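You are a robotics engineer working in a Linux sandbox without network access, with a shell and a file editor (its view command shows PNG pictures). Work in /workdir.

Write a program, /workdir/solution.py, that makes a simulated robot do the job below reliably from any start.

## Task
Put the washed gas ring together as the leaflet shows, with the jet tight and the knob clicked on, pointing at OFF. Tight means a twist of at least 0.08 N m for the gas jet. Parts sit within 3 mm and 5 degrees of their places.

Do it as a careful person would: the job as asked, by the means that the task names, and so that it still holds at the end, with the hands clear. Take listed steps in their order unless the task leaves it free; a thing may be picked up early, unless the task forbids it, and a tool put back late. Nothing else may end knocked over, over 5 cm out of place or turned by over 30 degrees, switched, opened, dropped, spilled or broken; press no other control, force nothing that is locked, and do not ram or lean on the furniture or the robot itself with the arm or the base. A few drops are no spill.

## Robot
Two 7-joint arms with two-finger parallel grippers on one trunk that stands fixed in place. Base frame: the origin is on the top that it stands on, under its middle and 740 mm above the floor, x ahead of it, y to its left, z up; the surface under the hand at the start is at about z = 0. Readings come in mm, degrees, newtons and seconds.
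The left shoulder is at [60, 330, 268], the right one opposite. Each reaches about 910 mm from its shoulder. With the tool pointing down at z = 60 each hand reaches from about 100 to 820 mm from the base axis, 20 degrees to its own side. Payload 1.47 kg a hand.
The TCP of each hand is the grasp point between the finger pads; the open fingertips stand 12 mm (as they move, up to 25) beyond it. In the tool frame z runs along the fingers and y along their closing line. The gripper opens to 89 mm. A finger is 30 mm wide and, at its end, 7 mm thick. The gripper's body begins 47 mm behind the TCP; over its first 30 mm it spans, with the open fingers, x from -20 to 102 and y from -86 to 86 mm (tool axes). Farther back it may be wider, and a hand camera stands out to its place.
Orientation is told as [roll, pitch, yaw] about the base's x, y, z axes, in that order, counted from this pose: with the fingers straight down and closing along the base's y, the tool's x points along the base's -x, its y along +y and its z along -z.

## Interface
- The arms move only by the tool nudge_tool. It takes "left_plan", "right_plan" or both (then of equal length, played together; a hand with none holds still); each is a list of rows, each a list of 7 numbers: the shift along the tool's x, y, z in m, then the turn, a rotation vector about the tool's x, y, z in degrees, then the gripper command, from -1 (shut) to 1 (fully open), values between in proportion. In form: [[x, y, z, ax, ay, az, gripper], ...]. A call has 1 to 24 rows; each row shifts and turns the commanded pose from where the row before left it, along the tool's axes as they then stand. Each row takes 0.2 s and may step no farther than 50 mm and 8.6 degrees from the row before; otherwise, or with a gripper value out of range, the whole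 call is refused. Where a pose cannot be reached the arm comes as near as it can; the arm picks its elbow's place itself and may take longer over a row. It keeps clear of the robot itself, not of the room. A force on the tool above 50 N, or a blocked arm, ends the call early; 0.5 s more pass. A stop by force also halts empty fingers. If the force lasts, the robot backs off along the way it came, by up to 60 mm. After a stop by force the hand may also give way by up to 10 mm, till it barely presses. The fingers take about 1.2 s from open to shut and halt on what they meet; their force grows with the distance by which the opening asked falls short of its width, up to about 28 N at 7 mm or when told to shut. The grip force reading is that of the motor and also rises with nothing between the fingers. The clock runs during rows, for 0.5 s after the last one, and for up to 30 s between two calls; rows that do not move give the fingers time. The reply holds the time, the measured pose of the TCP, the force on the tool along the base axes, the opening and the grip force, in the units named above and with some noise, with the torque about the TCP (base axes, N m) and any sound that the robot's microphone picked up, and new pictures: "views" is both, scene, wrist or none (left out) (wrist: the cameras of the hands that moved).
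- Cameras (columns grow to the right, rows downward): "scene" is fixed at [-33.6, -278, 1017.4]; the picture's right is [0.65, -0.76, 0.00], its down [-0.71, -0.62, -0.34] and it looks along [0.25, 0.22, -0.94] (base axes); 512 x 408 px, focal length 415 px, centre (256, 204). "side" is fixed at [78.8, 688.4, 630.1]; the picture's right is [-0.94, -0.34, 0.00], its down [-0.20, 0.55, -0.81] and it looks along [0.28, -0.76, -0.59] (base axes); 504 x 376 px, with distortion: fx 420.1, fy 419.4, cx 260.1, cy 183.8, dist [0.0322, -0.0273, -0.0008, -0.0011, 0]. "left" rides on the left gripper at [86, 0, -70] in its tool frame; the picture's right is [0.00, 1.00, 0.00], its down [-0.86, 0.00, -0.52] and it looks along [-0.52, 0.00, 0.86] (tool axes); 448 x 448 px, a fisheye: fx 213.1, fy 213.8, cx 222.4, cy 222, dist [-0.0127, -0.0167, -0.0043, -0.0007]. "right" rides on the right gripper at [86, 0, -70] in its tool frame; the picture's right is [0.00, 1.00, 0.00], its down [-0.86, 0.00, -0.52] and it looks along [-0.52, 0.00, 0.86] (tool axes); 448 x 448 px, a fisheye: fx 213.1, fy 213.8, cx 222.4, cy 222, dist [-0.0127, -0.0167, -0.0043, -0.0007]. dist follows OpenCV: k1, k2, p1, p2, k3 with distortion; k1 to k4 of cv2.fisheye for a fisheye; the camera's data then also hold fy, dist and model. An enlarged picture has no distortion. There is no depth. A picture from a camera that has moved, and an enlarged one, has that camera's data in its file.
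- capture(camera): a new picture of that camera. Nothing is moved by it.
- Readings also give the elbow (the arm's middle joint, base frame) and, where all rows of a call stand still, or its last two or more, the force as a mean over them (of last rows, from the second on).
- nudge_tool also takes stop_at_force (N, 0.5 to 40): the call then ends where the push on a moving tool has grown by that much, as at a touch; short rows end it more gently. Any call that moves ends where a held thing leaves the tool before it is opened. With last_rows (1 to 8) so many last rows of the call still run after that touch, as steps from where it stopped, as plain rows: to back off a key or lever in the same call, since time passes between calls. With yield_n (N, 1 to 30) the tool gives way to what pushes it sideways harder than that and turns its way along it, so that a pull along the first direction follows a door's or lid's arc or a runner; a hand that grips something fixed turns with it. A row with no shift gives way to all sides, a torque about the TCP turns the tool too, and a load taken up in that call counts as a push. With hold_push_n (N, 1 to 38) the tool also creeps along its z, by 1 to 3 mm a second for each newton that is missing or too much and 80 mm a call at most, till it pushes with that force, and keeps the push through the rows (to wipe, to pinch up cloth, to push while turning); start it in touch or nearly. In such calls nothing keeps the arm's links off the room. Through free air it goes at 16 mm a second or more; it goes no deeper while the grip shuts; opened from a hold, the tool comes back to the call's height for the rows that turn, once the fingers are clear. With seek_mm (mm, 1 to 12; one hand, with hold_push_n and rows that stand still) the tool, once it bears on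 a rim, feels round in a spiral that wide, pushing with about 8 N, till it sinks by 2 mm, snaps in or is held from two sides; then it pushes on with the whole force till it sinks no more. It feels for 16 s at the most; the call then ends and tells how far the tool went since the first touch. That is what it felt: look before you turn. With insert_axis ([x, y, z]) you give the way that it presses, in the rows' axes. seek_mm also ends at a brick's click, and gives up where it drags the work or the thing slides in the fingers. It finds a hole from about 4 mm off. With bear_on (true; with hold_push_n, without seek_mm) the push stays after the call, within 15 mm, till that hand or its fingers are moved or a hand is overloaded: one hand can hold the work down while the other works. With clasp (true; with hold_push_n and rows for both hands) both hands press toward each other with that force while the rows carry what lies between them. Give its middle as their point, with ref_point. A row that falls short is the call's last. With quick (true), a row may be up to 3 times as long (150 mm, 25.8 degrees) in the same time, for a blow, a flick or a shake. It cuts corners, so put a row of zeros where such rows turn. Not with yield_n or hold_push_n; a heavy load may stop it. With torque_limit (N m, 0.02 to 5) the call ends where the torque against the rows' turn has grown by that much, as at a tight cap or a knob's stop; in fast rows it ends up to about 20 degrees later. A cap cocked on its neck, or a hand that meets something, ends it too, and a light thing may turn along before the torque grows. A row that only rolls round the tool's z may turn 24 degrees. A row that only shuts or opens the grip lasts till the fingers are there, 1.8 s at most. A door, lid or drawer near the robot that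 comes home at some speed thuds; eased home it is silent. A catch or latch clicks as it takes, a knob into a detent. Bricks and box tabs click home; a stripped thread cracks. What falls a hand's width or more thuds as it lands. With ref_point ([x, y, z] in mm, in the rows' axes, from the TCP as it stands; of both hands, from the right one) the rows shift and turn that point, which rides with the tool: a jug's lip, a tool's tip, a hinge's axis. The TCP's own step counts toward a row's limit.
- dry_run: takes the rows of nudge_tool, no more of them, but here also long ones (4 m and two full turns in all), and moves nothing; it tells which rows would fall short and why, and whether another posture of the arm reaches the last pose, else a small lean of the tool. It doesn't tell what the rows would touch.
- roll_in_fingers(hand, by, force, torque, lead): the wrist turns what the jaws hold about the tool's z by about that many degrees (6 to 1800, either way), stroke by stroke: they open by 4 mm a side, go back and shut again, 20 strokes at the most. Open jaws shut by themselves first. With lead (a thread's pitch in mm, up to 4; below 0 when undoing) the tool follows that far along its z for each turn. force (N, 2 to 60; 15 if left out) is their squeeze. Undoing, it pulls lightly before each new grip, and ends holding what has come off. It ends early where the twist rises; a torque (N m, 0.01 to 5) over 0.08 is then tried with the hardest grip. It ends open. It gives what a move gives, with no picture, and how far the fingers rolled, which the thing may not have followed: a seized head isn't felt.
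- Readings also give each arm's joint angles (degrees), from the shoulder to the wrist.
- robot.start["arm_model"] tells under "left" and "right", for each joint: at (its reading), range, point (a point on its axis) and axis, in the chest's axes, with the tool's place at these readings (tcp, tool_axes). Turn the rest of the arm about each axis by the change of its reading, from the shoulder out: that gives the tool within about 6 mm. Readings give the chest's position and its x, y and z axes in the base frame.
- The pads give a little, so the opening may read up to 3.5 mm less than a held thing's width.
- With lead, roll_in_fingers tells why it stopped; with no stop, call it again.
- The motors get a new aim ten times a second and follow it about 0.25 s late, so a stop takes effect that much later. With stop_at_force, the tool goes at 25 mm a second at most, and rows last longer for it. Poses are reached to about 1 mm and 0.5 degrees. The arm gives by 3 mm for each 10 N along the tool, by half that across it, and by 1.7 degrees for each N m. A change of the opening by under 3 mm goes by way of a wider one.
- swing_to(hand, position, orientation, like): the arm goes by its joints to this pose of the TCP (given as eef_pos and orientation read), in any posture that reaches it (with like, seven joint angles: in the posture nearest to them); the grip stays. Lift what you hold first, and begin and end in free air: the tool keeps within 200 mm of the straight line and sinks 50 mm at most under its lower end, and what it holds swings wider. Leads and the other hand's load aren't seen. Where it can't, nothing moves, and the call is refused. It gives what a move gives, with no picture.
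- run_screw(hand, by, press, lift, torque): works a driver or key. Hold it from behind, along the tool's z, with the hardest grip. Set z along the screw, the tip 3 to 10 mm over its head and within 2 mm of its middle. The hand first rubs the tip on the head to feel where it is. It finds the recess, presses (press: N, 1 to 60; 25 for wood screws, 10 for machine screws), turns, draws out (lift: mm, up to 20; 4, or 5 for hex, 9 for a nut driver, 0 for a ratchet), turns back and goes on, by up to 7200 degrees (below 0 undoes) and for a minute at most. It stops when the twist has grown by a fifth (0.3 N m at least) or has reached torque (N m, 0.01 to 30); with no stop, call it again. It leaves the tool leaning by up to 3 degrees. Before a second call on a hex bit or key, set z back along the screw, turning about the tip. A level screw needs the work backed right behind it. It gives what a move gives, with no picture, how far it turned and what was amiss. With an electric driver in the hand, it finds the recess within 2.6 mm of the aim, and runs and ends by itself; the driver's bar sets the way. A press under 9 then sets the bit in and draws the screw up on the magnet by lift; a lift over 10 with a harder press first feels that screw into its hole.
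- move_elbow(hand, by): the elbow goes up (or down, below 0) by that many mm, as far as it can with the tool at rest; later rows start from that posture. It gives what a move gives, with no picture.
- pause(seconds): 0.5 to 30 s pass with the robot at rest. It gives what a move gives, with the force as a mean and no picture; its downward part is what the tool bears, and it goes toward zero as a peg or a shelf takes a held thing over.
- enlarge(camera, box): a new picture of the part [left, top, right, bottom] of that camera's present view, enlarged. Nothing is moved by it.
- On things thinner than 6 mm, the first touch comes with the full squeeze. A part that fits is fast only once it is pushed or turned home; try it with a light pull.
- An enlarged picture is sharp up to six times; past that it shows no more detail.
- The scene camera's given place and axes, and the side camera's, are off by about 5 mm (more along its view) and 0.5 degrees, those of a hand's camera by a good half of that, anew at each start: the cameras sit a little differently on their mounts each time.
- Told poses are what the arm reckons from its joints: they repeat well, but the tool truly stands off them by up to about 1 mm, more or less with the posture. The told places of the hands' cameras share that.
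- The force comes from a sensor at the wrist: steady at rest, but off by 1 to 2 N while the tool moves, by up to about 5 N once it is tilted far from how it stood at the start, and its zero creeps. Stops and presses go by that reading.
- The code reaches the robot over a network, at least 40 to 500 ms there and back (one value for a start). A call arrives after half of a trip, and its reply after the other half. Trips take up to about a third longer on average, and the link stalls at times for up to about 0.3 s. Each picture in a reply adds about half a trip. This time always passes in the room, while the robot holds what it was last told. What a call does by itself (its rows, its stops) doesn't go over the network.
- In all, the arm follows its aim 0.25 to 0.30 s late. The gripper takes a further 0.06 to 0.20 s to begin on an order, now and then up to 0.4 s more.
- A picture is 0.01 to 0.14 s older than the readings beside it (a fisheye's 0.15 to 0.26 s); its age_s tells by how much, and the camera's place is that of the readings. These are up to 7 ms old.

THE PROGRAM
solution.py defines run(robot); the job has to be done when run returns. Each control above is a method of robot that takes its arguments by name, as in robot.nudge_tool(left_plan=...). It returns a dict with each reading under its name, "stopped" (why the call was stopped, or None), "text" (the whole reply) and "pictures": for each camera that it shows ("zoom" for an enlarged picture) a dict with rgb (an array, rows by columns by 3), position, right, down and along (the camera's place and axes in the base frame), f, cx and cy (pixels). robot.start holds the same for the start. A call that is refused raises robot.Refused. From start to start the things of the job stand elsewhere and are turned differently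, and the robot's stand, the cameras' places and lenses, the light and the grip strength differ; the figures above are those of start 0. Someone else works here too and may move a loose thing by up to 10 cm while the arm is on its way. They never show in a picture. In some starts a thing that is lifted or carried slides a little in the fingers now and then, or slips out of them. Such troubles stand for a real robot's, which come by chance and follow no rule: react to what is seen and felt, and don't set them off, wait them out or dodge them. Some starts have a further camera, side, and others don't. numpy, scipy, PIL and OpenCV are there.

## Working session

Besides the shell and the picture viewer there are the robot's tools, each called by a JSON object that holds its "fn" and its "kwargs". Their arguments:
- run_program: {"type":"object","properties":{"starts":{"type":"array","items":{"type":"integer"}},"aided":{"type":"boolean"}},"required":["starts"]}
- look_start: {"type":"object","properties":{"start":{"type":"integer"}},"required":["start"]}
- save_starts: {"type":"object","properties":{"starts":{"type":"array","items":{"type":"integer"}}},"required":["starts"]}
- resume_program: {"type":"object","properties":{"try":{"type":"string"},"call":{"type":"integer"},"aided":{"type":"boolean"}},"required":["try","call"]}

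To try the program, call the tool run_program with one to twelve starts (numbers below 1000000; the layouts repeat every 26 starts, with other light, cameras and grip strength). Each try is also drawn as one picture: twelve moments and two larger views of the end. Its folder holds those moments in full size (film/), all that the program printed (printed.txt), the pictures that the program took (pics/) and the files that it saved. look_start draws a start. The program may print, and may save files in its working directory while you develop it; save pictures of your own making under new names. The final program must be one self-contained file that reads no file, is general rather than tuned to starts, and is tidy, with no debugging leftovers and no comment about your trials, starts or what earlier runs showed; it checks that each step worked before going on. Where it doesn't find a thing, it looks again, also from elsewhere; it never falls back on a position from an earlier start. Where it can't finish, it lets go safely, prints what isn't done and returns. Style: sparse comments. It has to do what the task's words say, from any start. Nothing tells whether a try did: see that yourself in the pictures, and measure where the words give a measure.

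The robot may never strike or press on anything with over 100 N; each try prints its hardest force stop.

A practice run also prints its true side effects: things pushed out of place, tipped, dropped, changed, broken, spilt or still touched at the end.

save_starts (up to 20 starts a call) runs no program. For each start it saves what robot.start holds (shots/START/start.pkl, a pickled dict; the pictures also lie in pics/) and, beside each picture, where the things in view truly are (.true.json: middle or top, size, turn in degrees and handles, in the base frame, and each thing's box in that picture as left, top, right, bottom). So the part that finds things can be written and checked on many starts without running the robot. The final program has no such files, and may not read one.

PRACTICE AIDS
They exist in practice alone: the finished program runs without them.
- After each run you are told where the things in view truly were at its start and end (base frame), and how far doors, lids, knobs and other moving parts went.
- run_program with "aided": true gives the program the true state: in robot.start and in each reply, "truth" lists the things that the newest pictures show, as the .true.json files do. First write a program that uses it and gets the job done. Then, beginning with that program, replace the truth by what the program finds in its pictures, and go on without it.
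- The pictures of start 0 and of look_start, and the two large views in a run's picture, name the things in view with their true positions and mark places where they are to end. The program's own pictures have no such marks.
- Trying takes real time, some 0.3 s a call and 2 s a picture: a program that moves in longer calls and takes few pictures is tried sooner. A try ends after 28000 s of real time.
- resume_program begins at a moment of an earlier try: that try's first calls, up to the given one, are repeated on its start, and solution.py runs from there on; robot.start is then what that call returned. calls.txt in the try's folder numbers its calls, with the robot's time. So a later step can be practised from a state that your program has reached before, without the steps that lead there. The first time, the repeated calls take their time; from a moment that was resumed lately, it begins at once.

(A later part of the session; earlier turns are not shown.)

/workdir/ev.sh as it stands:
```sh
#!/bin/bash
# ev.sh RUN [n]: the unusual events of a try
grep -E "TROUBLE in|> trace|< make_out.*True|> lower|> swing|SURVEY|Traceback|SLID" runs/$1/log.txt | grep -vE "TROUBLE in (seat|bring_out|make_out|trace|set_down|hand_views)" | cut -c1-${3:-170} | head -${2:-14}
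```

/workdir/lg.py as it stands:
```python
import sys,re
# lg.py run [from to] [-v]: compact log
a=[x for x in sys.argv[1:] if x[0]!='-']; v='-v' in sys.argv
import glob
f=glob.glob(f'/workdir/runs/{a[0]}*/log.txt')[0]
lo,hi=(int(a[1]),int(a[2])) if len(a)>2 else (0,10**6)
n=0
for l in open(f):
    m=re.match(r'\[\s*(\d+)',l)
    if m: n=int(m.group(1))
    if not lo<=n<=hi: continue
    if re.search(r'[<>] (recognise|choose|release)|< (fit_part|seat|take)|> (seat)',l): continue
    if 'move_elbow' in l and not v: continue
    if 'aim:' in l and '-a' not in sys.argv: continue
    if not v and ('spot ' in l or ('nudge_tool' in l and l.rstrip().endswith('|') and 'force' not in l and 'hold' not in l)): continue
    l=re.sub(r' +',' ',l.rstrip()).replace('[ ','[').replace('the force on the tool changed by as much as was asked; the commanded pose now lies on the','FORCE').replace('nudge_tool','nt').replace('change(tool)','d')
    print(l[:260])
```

{"fn": "run_program", "kwargs": {"starts": [208,209,210,211,212,213,214,215,216,223,224,226]}}

```text
start 208: the program ran to its end; ended at 782 s after 402 calls; force stops 0; side effects: none; picture: runs/033_start208/film.png
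truly, at the start (base frame, mm): spill dish middle [453.0, 150.0, 10.0], turned -88.0 degrees; mixing tube middle [257.0, 91.0, 15.0], turned -151.0 degrees; burner head middle [466.0, -260.0, 12.0], turned -86.0 degrees; flame ring middle [267.0, 232.0, 6.0], turned -88.0 degrees; ring cover middle [316.0, -265.0, 7.0], turned -90.0 degrees; inner crown middle [229.0, -367.0, 8.0], turned 1.0 degrees; flame cap middle [123.0, -212.0, 8.0], turned 114.0 degrees; pot support middle [296.0, -389.0, 47.0], turned -85.0 degrees; pot support middle [342.0, -385.0, 47.0], turned -85.0 degrees; pot support middle [387.0, -381.0, 47.0], turned -85.0 degrees; pot support middle [433.0, -377.0, 47.0], turned -85.0 degrees; gas jet middle [215.0, 7.0, 10.0], turned -77.0 degrees; gas knob middle [103.0, 8.0, 13.0], turned 134.0 degrees; gas ring body middle [402.0, -75.0, 38.0], turned -90.0 degrees; leaflet middle [640.0, -92.0, 133.0], turned -90.0 degrees; foil-wrapped potato middle [343.0, 354.0, 24.0], turned 12.0 degrees
truly, at the end (base frame, mm): spill dish middle [412.0, -74.0, 68.0], turned -134.0 degrees; mixing tube middle [413.0, -74.0, 79.0], turned 164.0 degrees; burner head middle [413.0, -74.0, 86.0], turned -57.0 degrees; flame ring middle [413.0, -74.0, 93.0], turned -132.0 degrees; ring cover middle [413.0, -74.0, 101.0], turned -60.0 degrees; inner crown middle [412.0, -75.0, 100.0], turned 2.0 degrees; flame cap middle [412.0, -75.0, 110.0], turned 83.0 degrees; pot support middle [364.0, -122.0, 92.0], turned -135.0 degrees; pot support middle [364.0, -27.0, 92.0], turned 135.0 degrees; pot support middle [460.0, -122.0, 92.0], turned -45.0 degrees; pot support middle [460.0, -27.0, 92.0], turned 45.0 degrees; gas jet middle [412.0, -75.0, 74.0],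 turned -71.0 degrees; gas knob middle [300.0, -75.0, 73.0], turned -90.0 degrees; blue roasting pan middle [380.0, 665.0, 26.0], turned -90.0 degrees; mill spindle middle [188.0, -697.0, 88.0], turned -90.0 degrees; foil-wrapped potato middle [343.0, 440.0, 24.0], turned 6.0 degrees
The gas ring is together.

start 209: the program ran to its end; ended at 792 s after 501 calls; force stops 0; side effects: none; picture: runs/033_start209/film.png
truly, at the start (base frame, mm): spill dish middle [418.0, 22.0, 10.0], turned -89.0 degrees; mixing tube middle [148.0, -438.0, 15.0], turned -122.0 degrees; burner head middle [461.0, -359.0, 12.0], turned -88.0 degrees; flame ring middle [242.0, 114.0, 6.0], turned 18.0 degrees; ring cover middle [329.0, -369.0, 7.0], turned -88.0 degrees; inner crown middle [207.0, -316.0, 8.0], turned 42.0 degrees; flame cap middle [107.0, -86.0, 8.0], turned -126.0 degrees; pot support middle [296.0, -473.0, 47.0], turned -95.0 degrees; pot support middle [341.0, -477.0, 47.0], turned -95.0 degrees; pot support middle [387.0, -482.0, 47.0], turned -95.0 degrees; pot support middle [433.0, -486.0, 47.0], turned -95.0 degrees; gas jet middle [296.0, 12.0, 10.0], turned -134.0 degrees; gas knob middle [243.0, 11.0, 13.0], turned -170.0 degrees; blue draining holder middle [364.0, -483.0, 16.0], turned -95.0 degrees; leaflet middle [634.0, -175.0, 133.0], turned -90.0 degrees; gas ring body middle [402.0, -175.0, 38.0], turned -90.0 degrees
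truly, at the end (base frame, mm): spill dish middle [412.0, -174.0, 68.0], turned -120.0 degrees; mixing tube middle [412.0, -175.0, 79.0], turned -49.0 degrees; burner head middle [413.0, -175.0, 86.0], turned -57.0 degrees; flame ring middle [413.0, -174.0, 93.0], turned -35.0 degrees; ring cover middle [413.0, -174.0, 101.0], turned -57.0 degrees; inner crown middle [412.0, -175.0, 100.0], turned 57.0 degrees; flame cap middle [413.0, -174.0, 110.0], turned 175.0 degrees; pot support middle [365.0, -223.0, 92.0], turned -135.0 degrees; pot support middle [364.0, -127.0, 92.0], turned 135.0 degrees; pot support middle [460.0, -223.0, 92.0], turned -45.0 degrees; pot support middle [460.0, -127.0, 92.0], turned 45.0 degrees; gas jet middle [412.0, -175.0, 74.0], turned -179.0 degrees; gas knob middle [300.0, -175.0, 73.0], turned -89.0 degrees; blue roasting pan middle [380.0, 565.0, 26.0], turned -90.0 degrees; salt grinding ring middle [113.0, -717.0, 8.0], turned -90.0 degrees; mill spindle middle [188.0, -797.0, 88.0], turned -90.0 degrees
The gas ring is together.

start 210: the program ran to its end; ended at 1049 s after 518 calls; force stops 0; side effects: none; picture: runs/033_start210/film.png
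truly, at the start (base frame, mm): spill dish middle [445.0, 131.0, 10.0], turned -85.0 degrees; mixing tube middle [213.0, -132.0, 15.0], turned -84.0 degrees; burner head middle [451.0, -268.0, 12.0], turned -70.0 degrees; flame ring middle [283.0, 155.0, 6.0], turned -91.0 degrees; ring cover middle [254.0, -276.0, 7.0], turned -103.0 degrees; inner crown middle [175.0, 144.0, 8.0], turned 38.0 degrees; flame cap middle [83.0, -66.0, 8.0], turned 99.0 degrees; pot support middle [292.0, -394.0, 47.0], turned -88.0 degrees; pot support middle [338.0, -393.0, 47.0], turned -88.0 degrees; pot support middle [384.0, -392.0, 47.0], turned -88.0 degrees; pot support middle [430.0, -390.0, 47.0], turned -88.0 degrees; gas jet middle [157.0, 7.0, 10.0], turned -40.0 degrees; gas knob middle [191.0, 67.0, 13.0], turned -97.0 degrees; gas ring body middle [402.0, -75.0, 38.0], turned -90.0 degrees; blue draining holder middle [361.0, -396.0, 16.0], turned -88.0 degrees; leaflet middle [634.0, -75.0, 133.0], turned -90.0 degrees
truly, at the end (base frame, mm): spill dish middle [412.0, -75.0, 68.0], turned -131.0 degrees; mixing tube middle [412.0, -75.0, 79.0], turned -85.0 degrees; burner head middle [412.0, -75.0, 86.0], turned -40.0 degrees; flame ring middle [412.0, -75.0, 93.0], turned -137.0 degrees; ring cover middle [413.0, -75.0, 101.0], turned -73.0 degrees; inner crown middle [412.0, -75.0, 100.0], turned -22.0 degrees; flame cap middle [412.0, -75.0, 110.0], turned 69.0 degrees; pot support middle [364.0, -123.0, 92.0], turned -135.0 degrees; pot support middle [364.0, -27.0, 92.0], turned 135.0 degrees; pot support middle [460.0, -123.0, 92.0], turned -45.0 degrees; pot support middle [459.0, -27.0, 92.0], turned 45.0 degrees; gas jet middle [412.0, -75.0, 74.0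], turned -85.0 degrees; gas knob middle [300.0, -75.0, 73.0], turned -90.0 degrees; blue roasting pan middle [380.0, 665.0, 26.0], turned -90.0 degrees; mill spindle middle [188.0, -697.0, 88.0], turned -90.0 degrees; foil-wrapped potato middle [343.0, 440.0, 24.0], turned 6.0 degrees
The gas ring is together.

start 211: the program ran to its end; ended at 696 s after 394 calls; force stops 0; side effects: none; picture: runs/033_start211/film.png
truly, at the start (base frame, mm): spill dish middle [430.0, 206.0, 10.0], turned -25.0 degrees; mixing tube middle [175.0, 40.0, 15.0], turned -29.0 degrees; burner head middle [539.0, -366.0, 12.0], turned 165.0 degrees; flame ring middle [243.0, 222.0, 6.0], turned -107.0 degrees; ring cover middle [328.0, -265.0, 7.0], turned -77.0 degrees; inner crown middle [178.0, -310.0, 8.0], turned -11.0 degrees; flame cap middle [209.0, -161.0, 8.0], turned -84.0 degrees; pot support middle [251.0, -389.0, 47.0], turned -87.0 degrees; pot support middle [297.0, -386.0, 47.0], turned -87.0 degrees; pot support middle [343.0, -384.0, 47.0], turned -87.0 degrees; pot support middle [389.0, -381.0, 47.0], turned -87.0 degrees; gas jet middle [179.0, -45.0, 10.0], turned 59.0 degrees; gas knob middle [296.0, 70.0, 13.0], turned 13.0 degrees; gas ring body middle [402.0, -75.0, 38.0], turned -90.0 degrees; leaflet middle [634.0, -75.0, 133.0], turned -90.0 degrees; foil-wrapped potato middle [343.0, 354.0, 24.0], turned 12.0 degrees
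truly, at the end (base frame, mm): spill dish middle [412.0, -76.0, 68.0], turned -24.0 degrees; mixing tube middle [412.0, -75.0, 79.0], turned -74.0 degrees; burner head middle [413.0, -74.0, 86.0], turned -150.0 degrees; flame ring middle [412.0, -74.0, 93.0], turned -153.0 degrees; ring cover middle [412.0, -74.0, 101.0], turned -46.0 degrees; inner crown middle [412.0, -75.0, 100.0], turned -26.0 degrees; flame cap middle [413.0, -75.0, 110.0], turned -129.0 degrees; pot support middle [364.0, -123.0, 92.0], turned -135.0 degrees; pot support middle [364.0, -27.0, 92.0], turned 135.0 degrees; pot support middle [460.0, -123.0, 92.0], turned -45.0 degrees; pot support middle [460.0, -27.0, 92.0], turned 45.0 degrees; gas jet middle [412.0, -75.0, 74.0], turned 44.0 degrees; gas knob middle [300.0, -75.0, 73.0], turned -90.0 degrees; blue roasting pan middle [380.0, 665.0, 26.0], turned -90.0 degrees; mill spindle middle [188.0, -697.0, 88.0], turned -90.0 degrees; foil-wrapped potato middle [343.0, 440.0, 24.0], turned 6.0 degrees
The gas ring is together.

start 212: the program ran to its end; ended at 989 s after 524 calls; force stops 0; side effects: none; picture: runs/033_start212/film.png
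truly, at the start (base frame, mm): spill dish middle [440.0, 154.0, 10.0], turned -98.0 degrees; mixing tube middle [94.0, -231.0, 15.0], turned -29.0 degrees; burner head middle [457.0, -255.0, 12.0], turned -82.0 degrees; flame ring middle [264.0, 213.0, 6.0], turned 160.0 degrees; ring cover middle [316.0, -265.0, 7.0], turned -90.0 degrees; inner crown middle [140.0, -145.0, 8.0], turned -24.0 degrees; flame cap middle [193.0, -36.0, 8.0], turned 158.0 degrees; pot support middle [246.0, -376.0, 47.0], turned -87.0 degrees; pot support middle [292.0, -374.0, 47.0], turned -87.0 degrees; pot support middle [338.0, -372.0, 47.0], turned -87.0 degrees; pot support middle [384.0, -369.0, 47.0], turned -87.0 degrees; gas jet middle [172.0, 50.0, 10.0], turned -151.0 degrees; gas knob middle [103.0, 82.0, 13.0], turned 40.0 degrees; gas ring body middle [402.0, -75.0, 38.0], turned -90.0 degrees; foil-wrapped potato middle [343.0, 354.0, 24.0], turned 12.0 degrees; leaflet middle [634.0, -75.0, 133.0], turned -90.0 degrees
truly, at the end (base frame, mm): spill dish middle [412.0, -74.0, 68.0], turned -143.0 degrees; mixing tube middle [412.0, -75.0, 79.0], turned -81.0 degrees; burner head middle [413.0, -75.0, 86.0], turned -52.0 degrees; flame ring middle [413.0, -75.0, 93.0], turned 115.0 degrees; ring cover middle [412.0, -75.0, 101.0], turned -61.0 degrees; inner crown middle [412.0, -75.0, 100.0], turned -70.0 degrees; flame cap middle [412.0, -74.0, 110.0], turned 128.0 degrees; pot support middle [364.0, -123.0, 92.0], turned -135.0 degrees; pot support middle [364.0, -27.0, 92.0], turned 135.0 degrees; pot support middle [460.0, -123.0, 92.0], turned -45.0 degrees; pot support middle [460.0, -27.0, 92.0], turned 45.0 degrees; gas jet middle [412.0, -75.0, 74.0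], turned 159.0 degrees; gas knob middle [300.0, -75.0, 73.0], turned -90.0 degrees; blue roasting pan middle [380.0, 665.0, 26.0], turned -90.0 degrees; mill spindle middle [188.0, -697.0, 88.0], turned -90.0 degrees; foil-wrapped potato middle [343.0, 440.0, 24.0], turned 6.0 degrees
The gas ring is together.

start 213: the program ran to its end; ended at 660 s after 395 calls; force stops 0; side effects: none; picture: runs/033_start213/film.png
truly, at the start (base frame, mm): spill dish middle [435.0, 213.0, 10.0], turned 87.0 degrees; mixing tube middle [244.0, -225.0, 15.0], turned -145.0 degrees; burner head middle [577.0, -330.0, 12.0], turned 76.0 degrees; flame ring middle [266.0, 229.0, 6.0], turned -155.0 degrees; ring cover middle [343.0, -205.0, 7.0], turned -84.0 degrees; inner crown middle [125.0, -133.0, 8.0], turned 59.0 degrees; flame cap middle [205.0, 85.0, 8.0], turned -28.0 degrees; pot support middle [180.0, -338.0, 47.0], turned -91.0 degrees; pot support middle [226.0, -339.0, 47.0], turned -91.0 degrees; pot support middle [272.0, -339.0, 47.0], turned -91.0 degrees; pot support middle [318.0, -340.0, 47.0], turned -91.0 degrees; gas jet middle [182.0, 21.0, 10.0], turned 65.0 degrees; gas knob middle [117.0, 145.0, 13.0], turned -19.0 degrees; leaflet middle [634.0, -25.0, 133.0], turned -90.0 degrees; foil-wrapped potato middle [343.0, 404.0, 24.0], turned 12.0 degrees; gas ring body middle [402.0, -25.0, 38.0], turned -90.0 degrees
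truly, at the end (base frame, mm): spill dish middle [412.0, -25.0, 68.0], turned 57.0 degrees; mixing tube middle [413.0, -25.0, 79.0], turned -130.0 degrees; burner head middle [412.0, -24.0, 86.0], turned 122.0 degrees; flame ring middle [413.0, -25.0, 93.0], turned 176.0 degrees; ring cover middle [413.0, -25.0, 101.0], turned -69.0 degrees; inner crown middle [412.0, -25.0, 100.0], turned 46.0 degrees; flame cap middle [412.0, -25.0, 110.0], turned -73.0 degrees; pot support middle [364.0, -73.0, 93.0], turned -135.0 degrees; pot support middle [364.0, 23.0, 92.0], turned 135.0 degrees; pot support middle [460.0, -73.0, 92.0], turned -45.0 degrees; pot support middle [460.0, 23.0, 92.0], turned 45.0 degrees; gas jet middle [412.0, -25.0, 74.0], turned 34.0 degrees; gas knob middle [300.0, -25.0, 73.0], turned -90.0 degrees; foil-wrapped potato middle [343.0, 490.0, 24.0], turned 6.0 degrees; mill spindle middle [188.0, -647.0, 88.0], turned -90.0 degrees; blue roasting pan middle [380.0, 715.0, 26.0], turned -90.0 degrees
The gas ring is together.

start 214: the program ran to its end; ended at 809 s after 433 calls; force stops 0; side effects: none; picture: runs/033_start214/film.png
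truly, at the start (base frame, mm): spill dish middle [422.0, -135.0, 10.0], turned -97.0 degrees; mixing tube middle [265.0, -220.0, 15.0], turned 151.0 degrees; burner head middle [457.0, -564.0, 12.0], turned -85.0 degrees; flame ring middle [243.0, -75.0, 6.0], turned -179.0 degrees; ring cover middle [311.0, -567.0, 7.0], turned -97.0 degrees; inner crown middle [187.0, -443.0, 8.0], turned -147.0 degrees; flame cap middle [87.0, -594.0, 8.0], turned 127.0 degrees; pot support middle [274.0, -689.0, 47.0], turned -87.0 degrees; pot support middle [320.0, -687.0, 47.0], turned -87.0 degrees; pot support middle [366.0, -685.0, 47.0], turned -87.0 degrees; pot support middle [412.0, -682.0, 47.0], turned -87.0 degrees; gas jet middle [164.0, -330.0, 10.0], turned -76.0 degrees; gas knob middle [158.0, -259.0, 13.0], turned 76.0 degrees; foil-wrapped potato middle [343.0, 54.0, 24.0], turned 12.0 degrees; foil-wrapped potato middle [233.0, 54.0, 24.0], turned -10.0 degrees; top nut middle [130.0, -837.0, 9.0], turned -90.0 degrees
truly, at the end (base frame, mm): spill dish middle [412.0, -374.0, 68.0], turned -127.0 degrees; mixing tube middle [413.0, -375.0, 79.0], turned 166.0 degrees; burner head middle [412.0, -375.0, 86.0], turned -71.0 degrees; flame ring middle [412.0, -375.0, 93.0], turned 151.0 degrees; ring cover middle [413.0, -375.0, 101.0], turned -68.0 degrees; inner crown middle [413.0, -375.0, 100.0], turned -52.0 degrees; flame cap middle [413.0, -375.0, 110.0], turned -143.0 degrees; pot support middle [364.0, -423.0, 92.0], turned -135.0 degrees; pot support middle [364.0, -327.0, 92.0], turned 135.0 degrees; pot support middle [460.0, -422.0, 92.0], turned -45.0 degrees; pot support middle [460.0, -327.0, 92.0], turned 45.0 degrees; gas jet middle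 [412.0, -375.0, 74.0], turned -136.0 degrees; gas knob middle [300.0, -375.0, 73.0], turned -90.0 degrees; top nut middle [130.0, -837.0, 9.0], turned -90.0 degrees; white mill head middle [218.0, -823.0, 17.0], turned -90.0 degrees; blue roasting pan middle [380.0, 365.0, 26.0], turned -90.0 degrees
The gas ring is together.

start 215: the program ran to its end; ended at 710 s after 512 calls; force stops 0; side effects: none; picture: runs/033_start215/film.png
truly, at the start (base frame, mm): spill dish middle [434.0, 184.0, 10.0], turned 75.0 degrees; mixing tube middle [222.0, -35.0, 15.0], turned 65.0 degrees; burner head middle [458.0, -261.0, 12.0], turned -100.0 degrees; flame ring middle [276.0, 196.0, 6.0], turned 89.0 degrees; ring cover middle [317.0, -266.0, 7.0], turned -93.0 degrees; inner crown middle [169.0, -351.0, 8.0], turned 146.0 degrees; flame cap middle [105.0, -129.0, 8.0], turned -102.0 degrees; pot support middle [306.0, -382.0, 47.0], turned -86.0 degrees; pot support middle [352.0, -378.0, 47.0], turned -86.0 degrees; pot support middle [398.0, -375.0, 47.0], turned -86.0 degrees; pot support middle [444.0, -372.0, 47.0], turned -86.0 degrees; gas jet middle [263.0, 87.0, 10.0], turned 148.0 degrees; gas knob middle [178.0, 128.0, 13.0], turned -134.0 degrees; gas ring body middle [402.0, -75.0, 38.0], turned -90.0 degrees; leaflet middle [634.0, -75.0, 133.0], turned -90.0 degrees; foil-wrapped potato middle [343.0, 354.0, 24.0], turned 12.0 degrees
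truly, at the end (base frame, mm): spill dish middle [412.0, -75.0, 68.0], turned 59.0 degrees; mixing tube middle [413.0, -75.0, 79.0], turned 34.0 degrees; burner head middle [413.0, -75.0, 86.0], turned -72.0 degrees; flame ring middle [413.0, -75.0, 93.0], turned 44.0 degrees; ring cover middle [413.0, -74.0, 101.0], turned -64.0 degrees; inner crown middle [412.0, -75.0, 100.0], turned 145.0 degrees; flame cap middle [412.0, -75.0, 110.0], turned -88.0 degrees; pot support middle [364.0, -123.0, 92.0], turned -135.0 degrees; pot support middle [364.0, -27.0, 92.0], turned 135.0 degrees; pot support middle [460.0, -123.0, 92.0], turned -45.0 degrees; pot support middle [460.0, -27.0, 92.0], turned 45.0 degrees; gas jet middle [412.0, -75.0, 74.0], turned 117.0 degrees; gas knob middle [300.0, -75.0, 73.0], turned -90.0 degrees; blue roasting pan middle [380.0, 665.0, 26.0], turned -90.0 degrees; mill spindle middle [188.0, -697.0, 88.0], turned -90.0 degrees; foil-wrapped potato middle [343.0, 440.0, 24.0], turned 6.0 degrees
The gas ring is together.

start 216: the program ran to its end; ended at 670 s after 407 calls; force stops 0; side effects: none; picture: runs/033_start216/film.png
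truly, at the start (base frame, mm): spill dish middle [418.0, 73.0, 10.0], turned 86.0 degrees; mixing tube middle [155.0, 45.0, 15.0], turned -143.0 degrees; burner head middle [443.0, -363.0, 12.0], turned -81.0 degrees; flame ring middle [258.0, 46.0, 6.0], turned -77.0 degrees; ring cover middle [304.0, -364.0, 7.0], turned -172.0 degrees; inner crown middle [169.0, -352.0, 8.0], turned 93.0 degrees; flame cap middle [127.0, -208.0, 8.0], turned -7.0 degrees; pot support middle [332.0, -483.0, 47.0], turned -93.0 degrees; pot support middle [378.0, -485.0, 47.0], turned -93.0 degrees; pot support middle [424.0, -488.0, 47.0], turned -93.0 degrees; pot support middle [470.0, -490.0, 47.0], turned -93.0 degrees; gas jet middle [218.0, -41.0, 10.0], turned 95.0 degrees; gas knob middle [220.0, -189.0, 13.0], turned 15.0 degrees; blue draining holder middle [401.0, -490.0, 16.0], turned -93.0 degrees; mill collar middle [313.0, -617.0, 10.0], turned -90.0 degrees; white mill head middle [218.0, -623.0, 17.0], turned -90.0 degrees
truly, at the end (base frame, mm): spill dish middle [412.0, -174.0, 68.0], turned 40.0 degrees; mixing tube middle [412.0, -175.0, 79.0], turned 154.0 degrees; burner head middle [412.0, -175.0, 86.0], turned -51.0 degrees; flame ring middle [413.0, -174.0, 93.0], turned -122.0 degrees; ring cover middle [413.0, -174.0, 101.0], turned -142.0 degrees; inner crown middle [412.0, -175.0, 100.0], turned 122.0 degrees; flame cap middle [412.0, -174.0, 110.0], turned -52.0 degrees; pot support middle [364.0, -223.0, 92.0], turned -135.0 degrees; pot support middle [364.0, -127.0, 92.0], turned 135.0 degrees; pot support middle [460.0, -223.0, 92.0], turned -45.0 degrees; pot support middle [460.0, -127.0, 92.0], turned 45.0 degrees; gas jet middle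 [412.0, -175.0, 74.0], turned 65.0 degrees; gas knob middle [300.0, -175.0, 73.0], turned -90.0 degrees; blue roasting pan middle [380.0, 565.0, 26.0], turned -90.0 degrees; salt grinding ring middle [113.0, -717.0, 8.0], turned -90.0 degrees; mill spindle middle [188.0, -797.0, 88.0], turned -90.0 degrees
The gas ring is together.

start 223: the program ran to its end; ended at 782 s after 392 calls; force stops 0; side effects: none; picture: runs/033_start223/film.png
truly, at the start (base frame, mm): spill dish middle [425.0, 55.0, 10.0], turned -1.0 degrees; mixing tube middle [148.0, 10.0, 15.0], turned 58.0 degrees; burner head middle [438.0, -376.0, 12.0], turned 174.0 degrees; flame ring middle [260.0, 57.0, 6.0], turned 148.0 degrees; ring cover middle [304.0, -368.0, 7.0], turned -83.0 degrees; inner crown middle [198.0, -253.0, 8.0], turned -137.0 degrees; flame cap middle [87.0, -208.0, 8.0], turned 22.0 degrees; pot support middle [256.0, -486.0, 47.0], turned -92.0 degrees; pot support middle [302.0, -488.0, 47.0], turned -92.0 degrees; pot support middle [348.0, -489.0, 47.0], turned -92.0 degrees; pot support middle [394.0, -491.0, 47.0], turned -92.0 degrees; gas jet middle [181.0, -68.0, 10.0], turned 151.0 degrees; gas knob middle [82.0, -84.0, 13.0], turned -140.0 degrees; blue draining holder middle [325.0, -492.0, 16.0], turned -92.0 degrees; mill collar middle [313.0, -617.0, 10.0], turned -90.0 degrees; clear mill barrel middle [328.0, -703.0, 35.0], turned -90.0 degrees
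truly, at the end (base frame, mm): spill dish middle [413.0, -175.0, 68.0], turned -75.0 degrees; mixing tube middle [413.0, -175.0, 79.0], turned 13.0 degrees; burner head middle [412.0, -175.0, 86.0], turned -156.0 degrees; flame ring middle [413.0, -175.0, 93.0], turned 88.0 degrees; ring cover middle [413.0, -175.0, 101.0], turned -53.0 degrees; inner crown middle [412.0, -175.0, 100.0], turned -137.0 degrees; flame cap middle [413.0, -175.0, 110.0], turned -23.0 degrees; pot support middle [364.0, -223.0, 92.0], turned -135.0 degrees; pot support middle [364.0, -127.0, 92.0], turned 135.0 degrees; pot support middle [460.0, -223.0, 92.0], turned -45.0 degrees; pot support middle [460.0, -127.0, 92.0], turned 45.0 degrees; gas jet middle [412.0, -175.0, 74.0], turned 121.0 degrees; gas knob middle [300.0, -175.0, 73.0], turned -90.0 degrees; blue roasting pan middle [380.0, 565.0, 26.0], turned -90.0 degrees; salt grinding ring middle [113.0, -717.0, 8.0], turned -90.0 degrees; mill spindle middle [188.0, -797.0, 88.0], turned -90.0 degrees
The gas ring is together.

start 224: the program ran to its end; ended at 606 s after 389 calls; force stops 0; side effects: none; picture: runs/033_start224/film.png
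truly, at the start (base frame, mm): spill dish middle [444.0, 39.0, 10.0], turned -93.0 degrees; mixing tube middle [156.0, -160.0, 15.0], turned 25.0 degrees; burner head middle [447.0, -359.0, 12.0], turned -86.0 degrees; flame ring middle [283.0, 7.0, 6.0], turned 8.0 degrees; ring cover middle [306.0, -368.0, 7.0], turned -86.0 degrees; inner crown middle [62.0, -177.0, 8.0], turned 58.0 degrees; flame cap middle [152.0, -250.0, 8.0], turned 170.0 degrees; pot support middle [295.0, -478.0, 47.0], turned -93.0 degrees; pot support middle [341.0, -481.0, 47.0], turned -93.0 degrees; pot support middle [387.0, -483.0, 47.0], turned -93.0 degrees; pot support middle [433.0, -485.0, 47.0], turned -93.0 degrees; gas jet middle [94.0, -96.0, 10.0], turned -126.0 degrees; gas knob middle [175.0, 41.0, 13.0], turned -164.0 degrees; blue draining holder middle [364.0, -485.0, 16.0], turned -93.0 degrees; leaflet middle [634.0, -175.0, 133.0], turned -90.0 degrees; gas ring body middle [402.0, -175.0, 38.0], turned -90.0 degrees
truly, at the end (base frame, mm): spill dish middle [412.0, -174.0, 68.0], turned -139.0 degrees; mixing tube middle [412.0, -175.0, 79.0], turned -37.0 degrees; burner head middle [413.0, -175.0, 86.0], turned -42.0 degrees; flame ring middle [412.0, -174.0, 93.0], turned -21.0 degrees; ring cover middle [412.0, -174.0, 101.0], turned -56.0 degrees; inner crown middle [412.0, -174.0, 100.0], turned 28.0 degrees; flame cap middle [412.0, -175.0, 110.0], turned 142.0 degrees; pot support middle [364.0, -223.0, 92.0], turned -135.0 degrees; pot support middle [364.0, -127.0, 92.0], turned 135.0 degrees; pot support middle [460.0, -223.0, 92.0], turned -45.0 degrees; pot support middle [460.0, -127.0, 92.0], turned 45.0 degrees; gas jet middle [412.0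, -175.0, 74.0], turned -171.0 degrees; gas knob middle [300.0, -175.0, 73.0], turned -90.0 degrees; blue roasting pan middle [380.0, 565.0, 26.0], turned -90.0 degrees; salt grinding ring middle [113.0, -717.0, 8.0], turned -90.0 degrees; mill spindle middle [188.0, -797.0, 88.0], turned -90.0 degrees
The gas ring is together.

start 226: the program ran to its end; ended at 696 s after 461 calls; force stops 0; side effects: none; picture: runs/033_start226/film.png
truly, at the start (base frame, mm): spill dish middle [395.0, 270.0, 10.0], turned -84.0 degrees; mixing tube middle [170.0, -16.0, 15.0], turned -41.0 degrees; burner head middle [406.0, -202.0, 12.0], turned -84.0 degrees; flame ring middle [233.0, 180.0, 6.0], turned 106.0 degrees; ring cover middle [260.0, -208.0, 7.0], turned -87.0 degrees; inner crown middle [101.0, -153.0, 8.0], turned 97.0 degrees; flame cap middle [115.0, -229.0, 8.0], turned -170.0 degrees; pot support middle [247.0, -319.0, 47.0], turned -93.0 degrees; pot support middle [293.0, -321.0, 47.0], turned -93.0 degrees; pot support middle [338.0, -324.0, 47.0], turned -93.0 degrees; pot support middle [384.0, -327.0, 47.0], turned -93.0 degrees; gas jet middle [118.0, -47.0, 10.0], turned 98.0 degrees; gas knob middle [55.0, 122.0, 13.0], turned 176.0 degrees; blue draining holder middle [315.0, -326.0, 16.0], turned -93.0 degrees; gas ring body middle [352.0, -25.0, 38.0], turned -90.0 degrees; leaflet middle [588.0, 13.0, 133.0], turned -90.0 degrees
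truly, at the end (base frame, mm): spill dish middle [362.0, -26.0, 68.0], turned -114.0 degrees; mixing tube middle [363.0, -24.0, 79.0], turned -56.0 degrees; burner head middle [363.0, -25.0, 86.0], turned -65.0 degrees; flame ring middle [363.0, -24.0, 93.0], turned 75.0 degrees; ring cover middle [362.0, -24.0, 101.0], turned -72.0 degrees; inner crown middle [363.0, -25.0, 100.0], turned 68.0 degrees; flame cap middle [363.0, -24.0, 110.0], turned 175.0 degrees; pot support middle [314.0, -73.0, 92.0], turned -135.0 degrees; pot support middle [314.0, 23.0, 92.0], turned 135.0 degrees; pot support middle [410.0, -72.0, 92.0], turned -45.0 degrees; pot support middle [410.0, 23.0, 92.0], turned 45.0 degrees; gas jet middle [362.0, -25.0, 74.0], turned 68.0 degrees; gas knob middle [250.0, -25.0, 73.0], turned -90.0 degrees; mill spindle middle [138.0, -647.0, 88.0], turned -90.0 degrees; foil-wrapped potato middle [293.0, 490.0, 24.0], turned 6.0 degrees; blue roasting pan middle [330.0, 715.0, 26.0], turned -90.0 degrees
The gas ring is together.
```

```bash
cd /workdir && for d in runs/033_start*; do echo "== $d"; ./ev.sh ${d#runs/} 40 170 | grep -v "> lower" | grep -vE "SLID.* [01] True"| head -14; done
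```

```text
== runs/033_start208
[ 61  136.9] ! TROUBLE in take the gas jet is not where it was
== runs/033_start209
[165  328.1] ! TROUBLE in insert the right arm was stopped (stopped in row 10 (right hand): the held thing left the tool; the commanded pose is now the measured one)
[168  331.3] > trace flame ring[365.61 -28.72  93.57   0.09  -0.11 -31.31]
[178  344.8] SURVEY flame ring [365.59 -28.73   0.  ] 200 3 24s best [(19.7, [295.0, 62.0, 6.0]), (17.9, [298.0, 60.0, 11.0])] truth []
[187  362.5] SURVEY flame ring [295.38  62.42   5.9 ] 30 3 23s best [(19.6, [295.0, 62.0, 7.0]), (18.2, [295.0, 62.0, 11.0])] truth []
[187  362.5] < make_out flame ring[ 296.05   62.51    0.     -0.     -0.   -127.89] = True
[198  382.1] ! TROUBLE in take the flame ring has slipped out of the fingers
[201  385.3] > trace flame ring[ 295.24   62.82   10.82    0.1     0.08 -127.87]
[210  396.1] SURVEY flame ring [295.24  62.81  16.92] 30 3 17s best [(19.7, [295.0, 63.0, 6.0]), (18.2, [296.0, 63.0, 11.0])] truth []
[210  396.1] < make_out flame ring[295.58  62.48   0.     0.     0.     0.47] = True
[291  492.4] ! TROUBLE in insert the right arm was stopped (stopped in row 9 (right hand): the held thing left the tool; the commanded pose is now the measured one)
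[294  496.0] > trace inner crown[ 422.27 -131.33  114.64    0.41    0.02   20.69]
[304  509.4] SURVEY inner crown [ 422.3  -131.38  122.64] 30 3 19s best [(2.5, [430.0, -106.0, 30.0]), (2.3, [412.0, -123.0, 95.0])] truth []
[313  524.9] SURVEY inner crown [ 422.3  -131.38    0.  ] 200 3 26s best [(21.1, [422.0, -7.0, 9.0]), (19.2, [423.0, -7.0, 11.0])] truth []
[322  548.0] SURVEY inner crown [422.3   -7.09   9.2 ] 30 3 19s best [(22.1, [422.0, -7.0, 8.0]), (19.9, [423.0, -7.0, 10.0])] truth []
== runs/033_start210
[317  617.5] ! TROUBLE in insert the right arm was stopped (stopped in row 15 (right hand): the held thing left the tool; the commanded pose is now the measured one)
[320  621.7] > trace pot support[ 347.1  -139.28   88.09   -0.56    1.03   44.93]
[330  637.8] SURVEY pot support [ 363.82 -122.49  122.62] 30 3 40s best [(1.7, [387.0, -150.0, 158.0]), (1.7, [353.0, -144.0, 119.0])] truth []
[339  679.6] SURVEY pot support [ 363.82 -122.49    0.  ] 200 3 101s best [(7.8, [396.0, -206.0, 6.0]), (7.4, [396.0, -205.0, 6.0])] truth []
[349  725.6] SURVEY pot support [ 396.35 -206.35    6.2 ] 30 3 41s best [(9.0, [396.0, -206.0, 9.0]), (8.9, [397.0, -206.0, 3.0])] truth []
[349  725.6] < make_out pot support[ 357.64 -221.54    5.08   73.48   60.19   62.15] = True
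[370  780.0] > trace pot support[303.21 191.93   7.05  82.08 -47.56 -47.31]
[379  793.3] SURVEY pot support [283.93 154.76   6.07] 30 3 17s best [(10.1, [284.0, 155.0, 6.0]), (9.3, [284.0, 155.0, 3.0])] truth []
[379  793.3] < make_out pot support[302.55 192.03   6.76  82.   -46.85 -47.23] = True
[400  835.1] > trace pot support[315.76 242.47   5.87  81.29 -46.64 -46.54]
[411  855.5] SURVEY pot support [297.09 204.98   5.66] 30 3 20s best [(10.4, [299.0, 205.0, 5.0]), (9.2, [297.0, 207.0, 0.0])] truth []
[411  855.5] < make_out pot support[317.26 242.63   6.35  81.79 -45.97 -47.28] = True
[427  886.8] ! TROUBLE in insert the right arm was stopped (stopped in row 1 (right hand): the held thing left the tool; the commanded pose is now the measured one)
[430  891.3] > trace pot support[317.38 244.43   7.89  79.29 -44.9  -46.67]
== runs/033_start211
[152  339.8]    SLID flame ring [-0.27 -0.32 -2.02] 2 True
[201  404.8] > trace inner crown[ 328.23 -264.69   26.27   -0.03    0.17   19.81]
[211  420.1] SURVEY inner crown [ 328.26 -264.68    0.  ] 200 3 37s best [(22.1, [240.0, -285.0, 9.0]), (20.5, [240.0, -285.0, 10.0])] truth []
[221  452.3] SURVEY inner crown [ 239.69 -284.68    9.2 ] 30 3 38s best [(21.6, [240.0, -286.0, 8.0]), (19.6, [239.0, -286.0, 8.0])] truth []
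[221  452.3] < make_out inner crown[ 239.93 -285.06    0.      0.      0.    -80.73] = True
== runs/033_start212
[106  298.0] > trace mixing tube[220.17  85.8    9.83   0.03  -0.09  -0.  ]
[116  312.4] SURVEY mixing tube [220.16  85.79  24.83] 30 3 17s best [(2.5, [211.0, 113.0, 10.0]), (2.5, [210.0, 112.0, 6.0])] truth []
[125  329.1] SURVEY mixing tube [220.16  85.79   0.  ] 200 3 29s best [(10.9, [201.0, 41.0, 19.0]), (10.9, [201.0, 41.0, 19.0])] truth []
[134  353.6] SURVEY mixing tube [200.99  41.13  18.6 ] 30 3 28s best [(11.1, [201.0, 41.0, 15.0]), (11.1, [201.0, 41.0, 15.0])] truth []
[134  353.6] < make_out mixing tube[201.41  40.85   0.     0.     0.    45.68] = True
[342  645.9] ! TROUBLE in insert the right arm was stopped (stopped in row 10 (right hand): the held thing left the tool; the commanded pose is now the measured one)
[345  649.5] > trace pot support[ 348.74 -337.83   33.     -0.81    0.51  142.65]
[355  663.6] SURVEY pot support [ 330.17 -323.53    0.  ] 200 3 87s best [(7.1, [294.0, -326.0, 14.0]), (6.1, [293.0, -322.0, 14.0])] truth []
[364  705.0] SURVEY pot support [ 294.12 -325.88   14.05] 30 3 40s best [(7.8, [294.0, -326.0, 15.0]), (5.6, [295.0, -324.0, 19.0])] truth []
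[364  705.0] < make_out pot support[ 309.57 -364.19   18.63  -60.46   40.14   99.8 ] = True
[403  776.7] ! TROUBLE in insert the right arm was stopped (stopped in row 15 (right hand): the held thing left the tool; the commanded pose is now the measured one)
[406  780.4] > trace pot support[ 431.21 -225.     28.67    3.24    0.53 -168.3 ]
[416  794.3] SURVEY pot support [ 407.39 -230.      0.  ] 200 3 58s best [(8.4, [403.0, -286.0, 9.0]), (7.8, [404.0, -287.0, 10.0])] truth []
[425  835.9] SURVEY pot support [ 403.48 -286.03    9.02] 30 3 29s best [(8.0, [404.0, -286.0, 8.0]), (6.9, [401.0, -286.0, 5.0])] truth []
== runs/033_start213
[287  514.2] ! TROUBLE in take the fingers missed the pot support
== runs/033_start214
[229  457.8]    SLID inner crown [ 0.14  0.74 -7.04] 2 True
[379  701.1]    SLID pot support [-3.23 -4.26  1.85] 7 True
== runs/033_start215
[ 43   99.6] ! TROUBLE in take the spill dish is not where it was
== runs/033_start216
== runs/033_start223
== runs/033_start224
== runs/033_start226
[109  275.5] ! TROUBLE in take the burner head is not where it was
[118  285.0] ! TROUBLE in take the burner head is not where it was
[120  287.5] > trace burner head[ 405.91 -203.04   -0.     -0.     -0.      0.  ]
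[129  298.3] SURVEY burner head [ 405.93 -203.04   12.  ] 30 3 15s best [(31.9, [378.0, -216.0, 11.0]), (21.2, [384.0, -215.0, 31.0])] truth []
[129  298.3] < make_out burner head[ 377.42 -215.45    0.      0.      0.     11.08] = True
[425  645.6] ! TROUBLE in take the fingers met something over the gas knob
```

View /workdir/runs/033_start226/film.png

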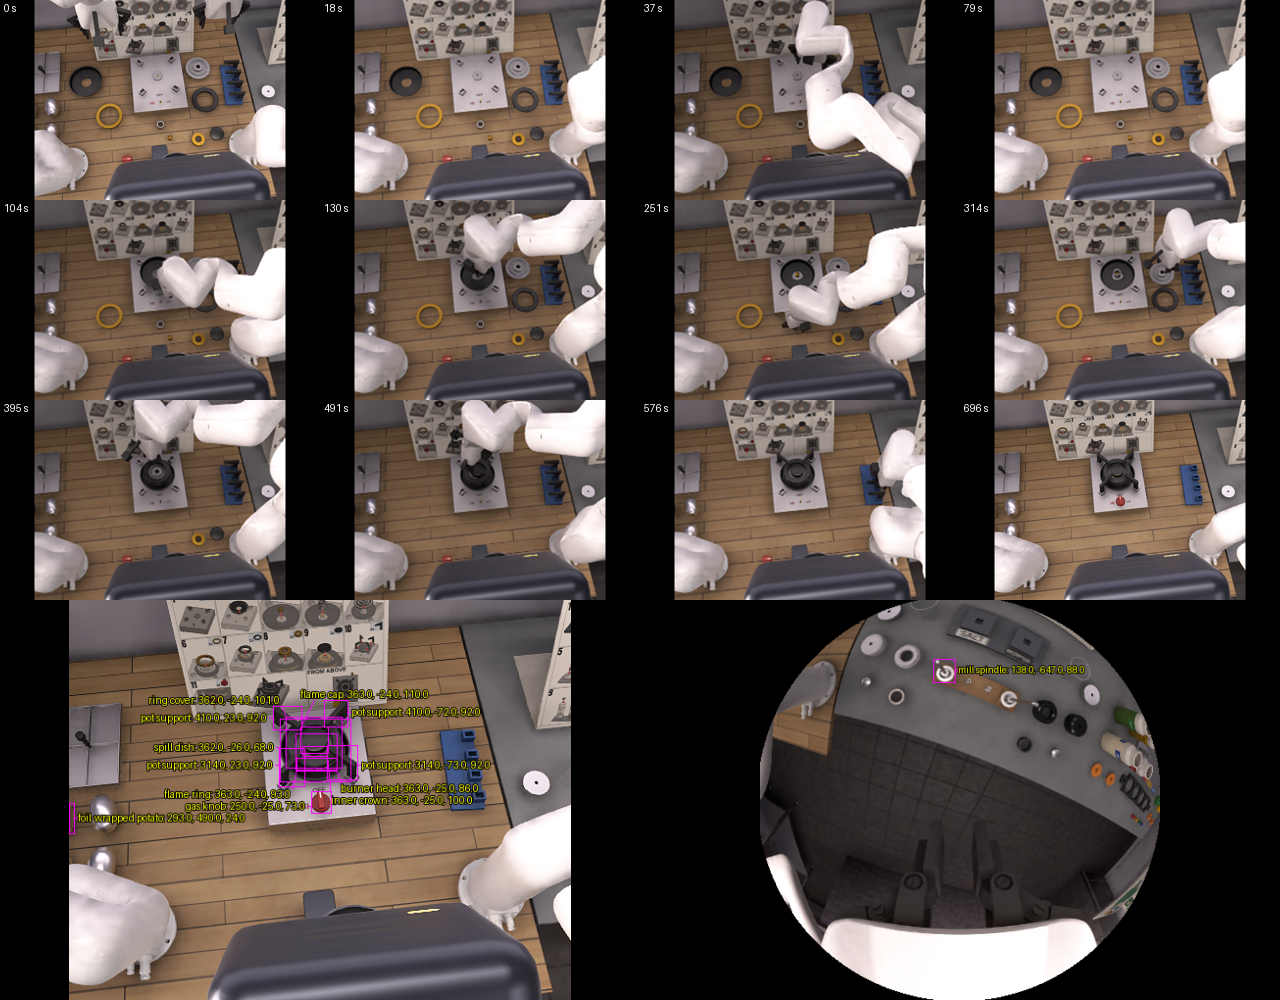

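```bash
cd /workdir && python3 lg.py 033_start210 349 470 | grep -vE "hand_views|search|FIT sight" | cut -c1-200 | head -90
```

```text
[349 725.6] SURVEY pot support [396.35 -206.35 6.2 ] 30 3 41s best [(9.0, [396.0, -206.0, 9.0]), (8.9, [397.0, -206.0, 3.0])] truth []
[349 725.6] settle [(89, [396.0, -206.0, 6.0]), (89, [396.0, -206.0, 6.0]), (89, [396.0, -206.0, 6.0])]
[349 725.6] < make_out pot support[357.64 -221.54 5.08 73.48 60.19 62.15] = True
[349 725.6] < trace pot support[357.64 -221.54 5.08 73.48 60.19 62.15] = None
[350 747.0] > take pot support[357.64 -221.54 5.08 73.48 60.19 62.15] .
[350 747.0] > bring_out pot support[357.64 -221.54 5.08 73.48 60.19 62.15]
[351 748.1] > take pot support[357.64 -221.54 5.08 73.48 60.19 62.15] .
[359 756.9] nt r 6 {'stop_at_force': 8} [392. -228.3 20.8] [0.4 13.9 -100.8] F [-0.1 0.2 0.9] T [-0.06 0.01 0. ] w 79.9 E 558 |
[362 762.3] FIT inspect_load pot support score 0.83 n 156 d [1.59 -0.61 -0.97 -0.31 1.06 -0.28] in body [-55.37 -143.92 13.16 73.39 60.16 62.58]
[362 762.3] SLID pot support [-0.36 1.4 1.32] 0 True
[362 762.3] TOOK pot support w 70 z 35 tool tilt 14 part tilt 89
[362 762.3] > set_down pot support[357.09 -218.89 13.16 73.38 60.16 62.58]
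[367 773.6] FIT inspect_load pot support score 0.73 n 195 d [-0.28 -0.11 0.28 0.99 -0.52 1.08] in body [-109.28 267.7 14.33 82.12 -47.66 -47.19]
[367 773.6] > lower pot support[303.14 192.73 14.31 82.12 -47.66 -47.19] .
[368 773.6] nt r 10 {'stop_at_force': 5} [270.8 175.8 23.9] [-0.5 13.6 119.5] F [-0.9 0.2 1.2] T [-0.06 -0.09 0.02] w 69.8 E 464 | stopped in row 10 (right hand): FORCE row's line, as far along as the
[370 780.0] < lower pot support[303.21 191.93 7.05 82.08 -47.56 -47.31] = None
[370 780.0] < set_down pot support[303.21 191.93 7.05 82.08 -47.56 -47.31] = None
[370 780.0] < bring_out pot support[303.21 191.93 7.05 82.08 -47.56 -47.31] = None
[370 780.0] > trace pot support[303.21 191.93 7.05 82.08 -47.56 -47.31]
[370 780.0] > make_out pot support[303.21 191.93 7.05 82.08 -47.56 -47.31] [303.21 191.93 7.05 82.08 -47.56 -47.31]
[379 793.3] SURVEY pot support [283.93 154.76 6.07] 30 3 17s best [(10.1, [284.0, 155.0, 6.0]), (9.3, [284.0, 155.0, 3.0])] truth []
[379 793.3] settle [(91, [284.0, 155.0, 6.0]), (91, [284.0, 155.0, 6.0]), (91, [284.0, 155.0, 6.0])]
[379 793.3] < make_out pot support[302.55 192.03 6.76 82. -46.85 -47.23] = True
[379 793.3] < trace pot support[302.55 192.03 6.76 82. -46.85 -47.23] = None
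[380 805.2] > take pot support[302.55 192.03 6.76 82. -46.85 -47.23] .
[380 805.2] > bring_out pot support[302.55 192.03 6.76 82. -46.85 -47.23]
[381 806.7] > take pot support[302.55 192.03 6.76 82. -46.85 -47.23] .
[389 816.6] nt r 7 {'stop_at_force': 8} [256.4 139.9 20. ] [-0.6 -0.4 -150.2] F [-0.8 -0.2 1.9] T [-0.06 -0.07 -0.02] w 71.6 E 507 |
[393 823.5] FIT inspect_load pot support score 0.68 n 217 d [-0.46 0.33 0.14 0.06 0.04 -0.11] in body [-110.31 266.44 15.88 81.47 -46.89 -47.18]
[393 823.5] TOOK pot support w 62 z 66 tool tilt 0 part tilt 90
[393 823.5] > set_down pot support[302.11 191.47 15.87 81.47 -46.89 -47.17]
[397 827.4] FIT inspect_load pot support score 0.68 n 217 d [-0.01 -0.04 0.13 0.03 -0.07 -0.02] in body [-96.4 317.08 15.92 81.06 -46.6 -46.53]
[397 827.4] > lower pot support[316.02 242.12 15.9 81.06 -46.6 -46.52] .
[398 827.4] nt r 14 {'stop_at_force': 5} [272.4 191.3 23. ] [0.2 -0.4 -150.1] F [-0.9 -0.4 1.7] T [0.07 -0.14 0.01] w 61.9 E 481 | stopped in row 14 (right hand): FORCE row's line, as far along as the
[400 835.1] < lower pot support[315.76 242.47 5.87 81.29 -46.64 -46.54] = None
[400 835.1] < set_down pot support[315.76 242.47 5.87 81.29 -46.64 -46.54] = None
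[400 835.1] < bring_out pot support[315.76 242.47 5.87 81.29 -46.64 -46.54] = None
[400 835.1] > trace pot support[315.76 242.47 5.87 81.29 -46.64 -46.54]
[400 835.1] > make_out pot support[315.76 242.47 5.87 81.29 -46.64 -46.54] [315.76 242.47 5.87 81.29 -46.64 -46.54]
[411 855.5] SURVEY pot support [297.09 204.98 5.66] 30 3 20s best [(10.4, [299.0, 205.0, 5.0]), (9.2, [297.0, 207.0, 0.0])] truth []
[411 855.5] settle [(90, [299.0, 205.0, 6.0]), (90, [299.0, 205.0, 6.0]), (88, [298.0, 205.0, 6.0])]
[411 855.5] < make_out pot support[317.26 242.63 6.35 81.79 -45.97 -47.28] = True
[411 855.5] < trace pot support[317.26 242.63 6.35 81.79 -45.97 -47.28] = None
[412 867.0] > take pot support[317.26 242.63 6.35 81.79 -45.97 -47.28] .
[412 867.0] > bring_out pot support[317.26 242.63 6.35 81.79 -45.97 -47.28]
[413 868.2] > take pot support[317.26 242.63 6.35 81.79 -45.97 -47.28] .
[421 878.7] nt r 6 {'stop_at_force': 8} [269.5 189. 27.6] [-0.3 43.2 -149.9] F [-1. 0.3 0.8] T [-0.08 -0.02 -0.09] w 72.0 E 501 |
[424 884.1] FIT inspect_load pot support score 0.67 n 159 d [-1.26 0.97 2.64 3.08 1.41 2.84] in body [-94.35 317.89 13.05 83.2 -43.41 -49.72]
[424 884.1] SLID pot support [-0.2 0.33 -10.93] 1 True
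[424 884.1] TOOK pot support w 62 z 66 tool tilt 43 part tilt 88
[424 884.1] > set_down pot support[316.62 243.64 4.9 79. -44.77 -46.68]
[424 884.1] > insert pot support[316.62 243.64 4.9 79. -44.77 -46.68] draining holder[360.72 -396.74 -0. -0. 0. 1.47] . 20
[427 884.1] nt r 24 [270.1 189.3 40.4] [-0.4 43.5 -150. ] F [-0.7 0.8 1. ] T [-0.13 0.02 -0.1 ] w 0.0 E 507 | stopped in row 1 (right hand): the held thing left the tool; the commanded pose is now the
[427 886.8] ! TROUBLE in insert the right arm was stopped (stopped in row 1 (right hand): the held thing left the tool; the commanded pose is now the measured one)
[427 886.8] ! TROUBLE in set_down the right arm was stopped (stopped in row 1 (right hand): the held thing left the tool; the commanded pose is now the measured one)
[427 886.8] ! TROUBLE in bring_out the right arm was stopped (stopped in row 1 (right hand): the held thing left the tool; the commanded pose is now the measured one)
[427 886.8] > back_off pot support[317.38 244.43 7.89 79.29 -44.9 -46.67] False
[430 891.3] < back_off pot support[317.38 244.43 7.89 79.29 -44.9 -46.67] = None
[430 891.3] > trace pot support[317.38 244.43 7.89 79.29 -44.9 -46.67]
[430 891.3] > make_out pot support[317.38 244.43 7.89 79.29 -44.9 -46.67] [317.38 244.43 7.89 79.29 -44.9 -46.67]
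[440 911.6] SURVEY pot support [299.2 206.72 9.21] 30 3 21s best [(9.9, [297.0, 214.0, 4.0]), (9.4, [297.0, 214.0, 3.0])] truth []
[440 911.6] settle [(90, [298.0, 214.0, 6.0]), (90, [298.0, 214.0, 6.0]), (90, [298.0, 214.0, 6.0])]
[440 911.6] < make_out pot support[315.72 251.81 5.93 81.76 -45.46 -46.55] = True
[440 911.6] < trace pot support[315.72 251.81 5.93 81.76 -45.46 -46.55] = None
[441 923.3] > take pot support[315.72 251.81 5.93 81.76 -45.46 -46.55] .
[441 923.3] > bring_out pot support[315.72 251.81 5.93 81.76 -45.46 -46.55]
[442 924.4] > take pot support[315.72 251.81 5.93 81.76 -45.46 -46.55] .
[450 933.2] nt r 6 {'stop_at_force': 8} [269.1 197.1 27.1] [-0.1 43.3 -148.9] F [-1.1 0.8 0.5] T [-0.11 -0.05 -0.12] w 72.0 E 498 |
[453 938.5] FIT inspect_load pot support score 0.85 n 164 d [-0.06 0.02 0.29 0.21 -0.66 -0.25] in body [-97.31 327.42 14.77 79.23 -44.27 -46.31]
[453 938.5] TOOK pot support w 62 z 66 tool tilt 43 part tilt 88
[453 938.5] > set_down pot support[315.12 252.45 14.76 79.23 -44.27 -46.3 ]
[453 938.5] > insert pot support[315.12 252.45 14.76 79.23 -44.27 -46.3 ] draining holder[360.72 -396.74 -0. -0. 0. 1.47] . 20
[459 947.6] FIT inspect_load pot support score 0.81 n 159 d [-0.14 0.01 0.24 -0.1 -0.99 -0.35] in body [17.29 -340.09 43.95 -0.11 1.74 -88.03]
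[461 950.0] nt r 3 {'stop_at_force': 8} [448.4 -438.6 103.7] [-0.8 -43.5 -178.6] F [-0.7 0. 0.2] T [-0.02 -0.23 0. ] w 61.9 E 488 |
[462 951.4] nt r 24 {'stop_at_force': 8} [448.5 -438.3 82.4] [-0.9 -43.6 -178.5] F [-2.2 1.6 5.9] T [0.16 0.09 0.02] w 61.9 E 481 |
[463 957.0] nt r 4 {'stop_at_force': 8} [450.4 -438.5 81.9] [-1.1 -43.5 -178.4] F [-1.6 1.7 11.8] T [0.28 0.22 0. ] w 61.9 E 480 |
[463 958.6] < insert pot support[431.19 -414.49 12.25 0.92 1.19 -88.79] draining holder[359.95 -396.82 -0. -0. -0. 1.38] = None
[465 962.3] < set_down pot support[431.25 -414.52 12.41 0.9 1.33 -88.76] = None
[465 962.3] < bring_out pot support[431.25 -414.52 12.41 0.9 1.33 -88.76] = None
[466 963.4] > take pot support[431.25 -414.52 12.41 0.9 1.33 -88.76] .
```

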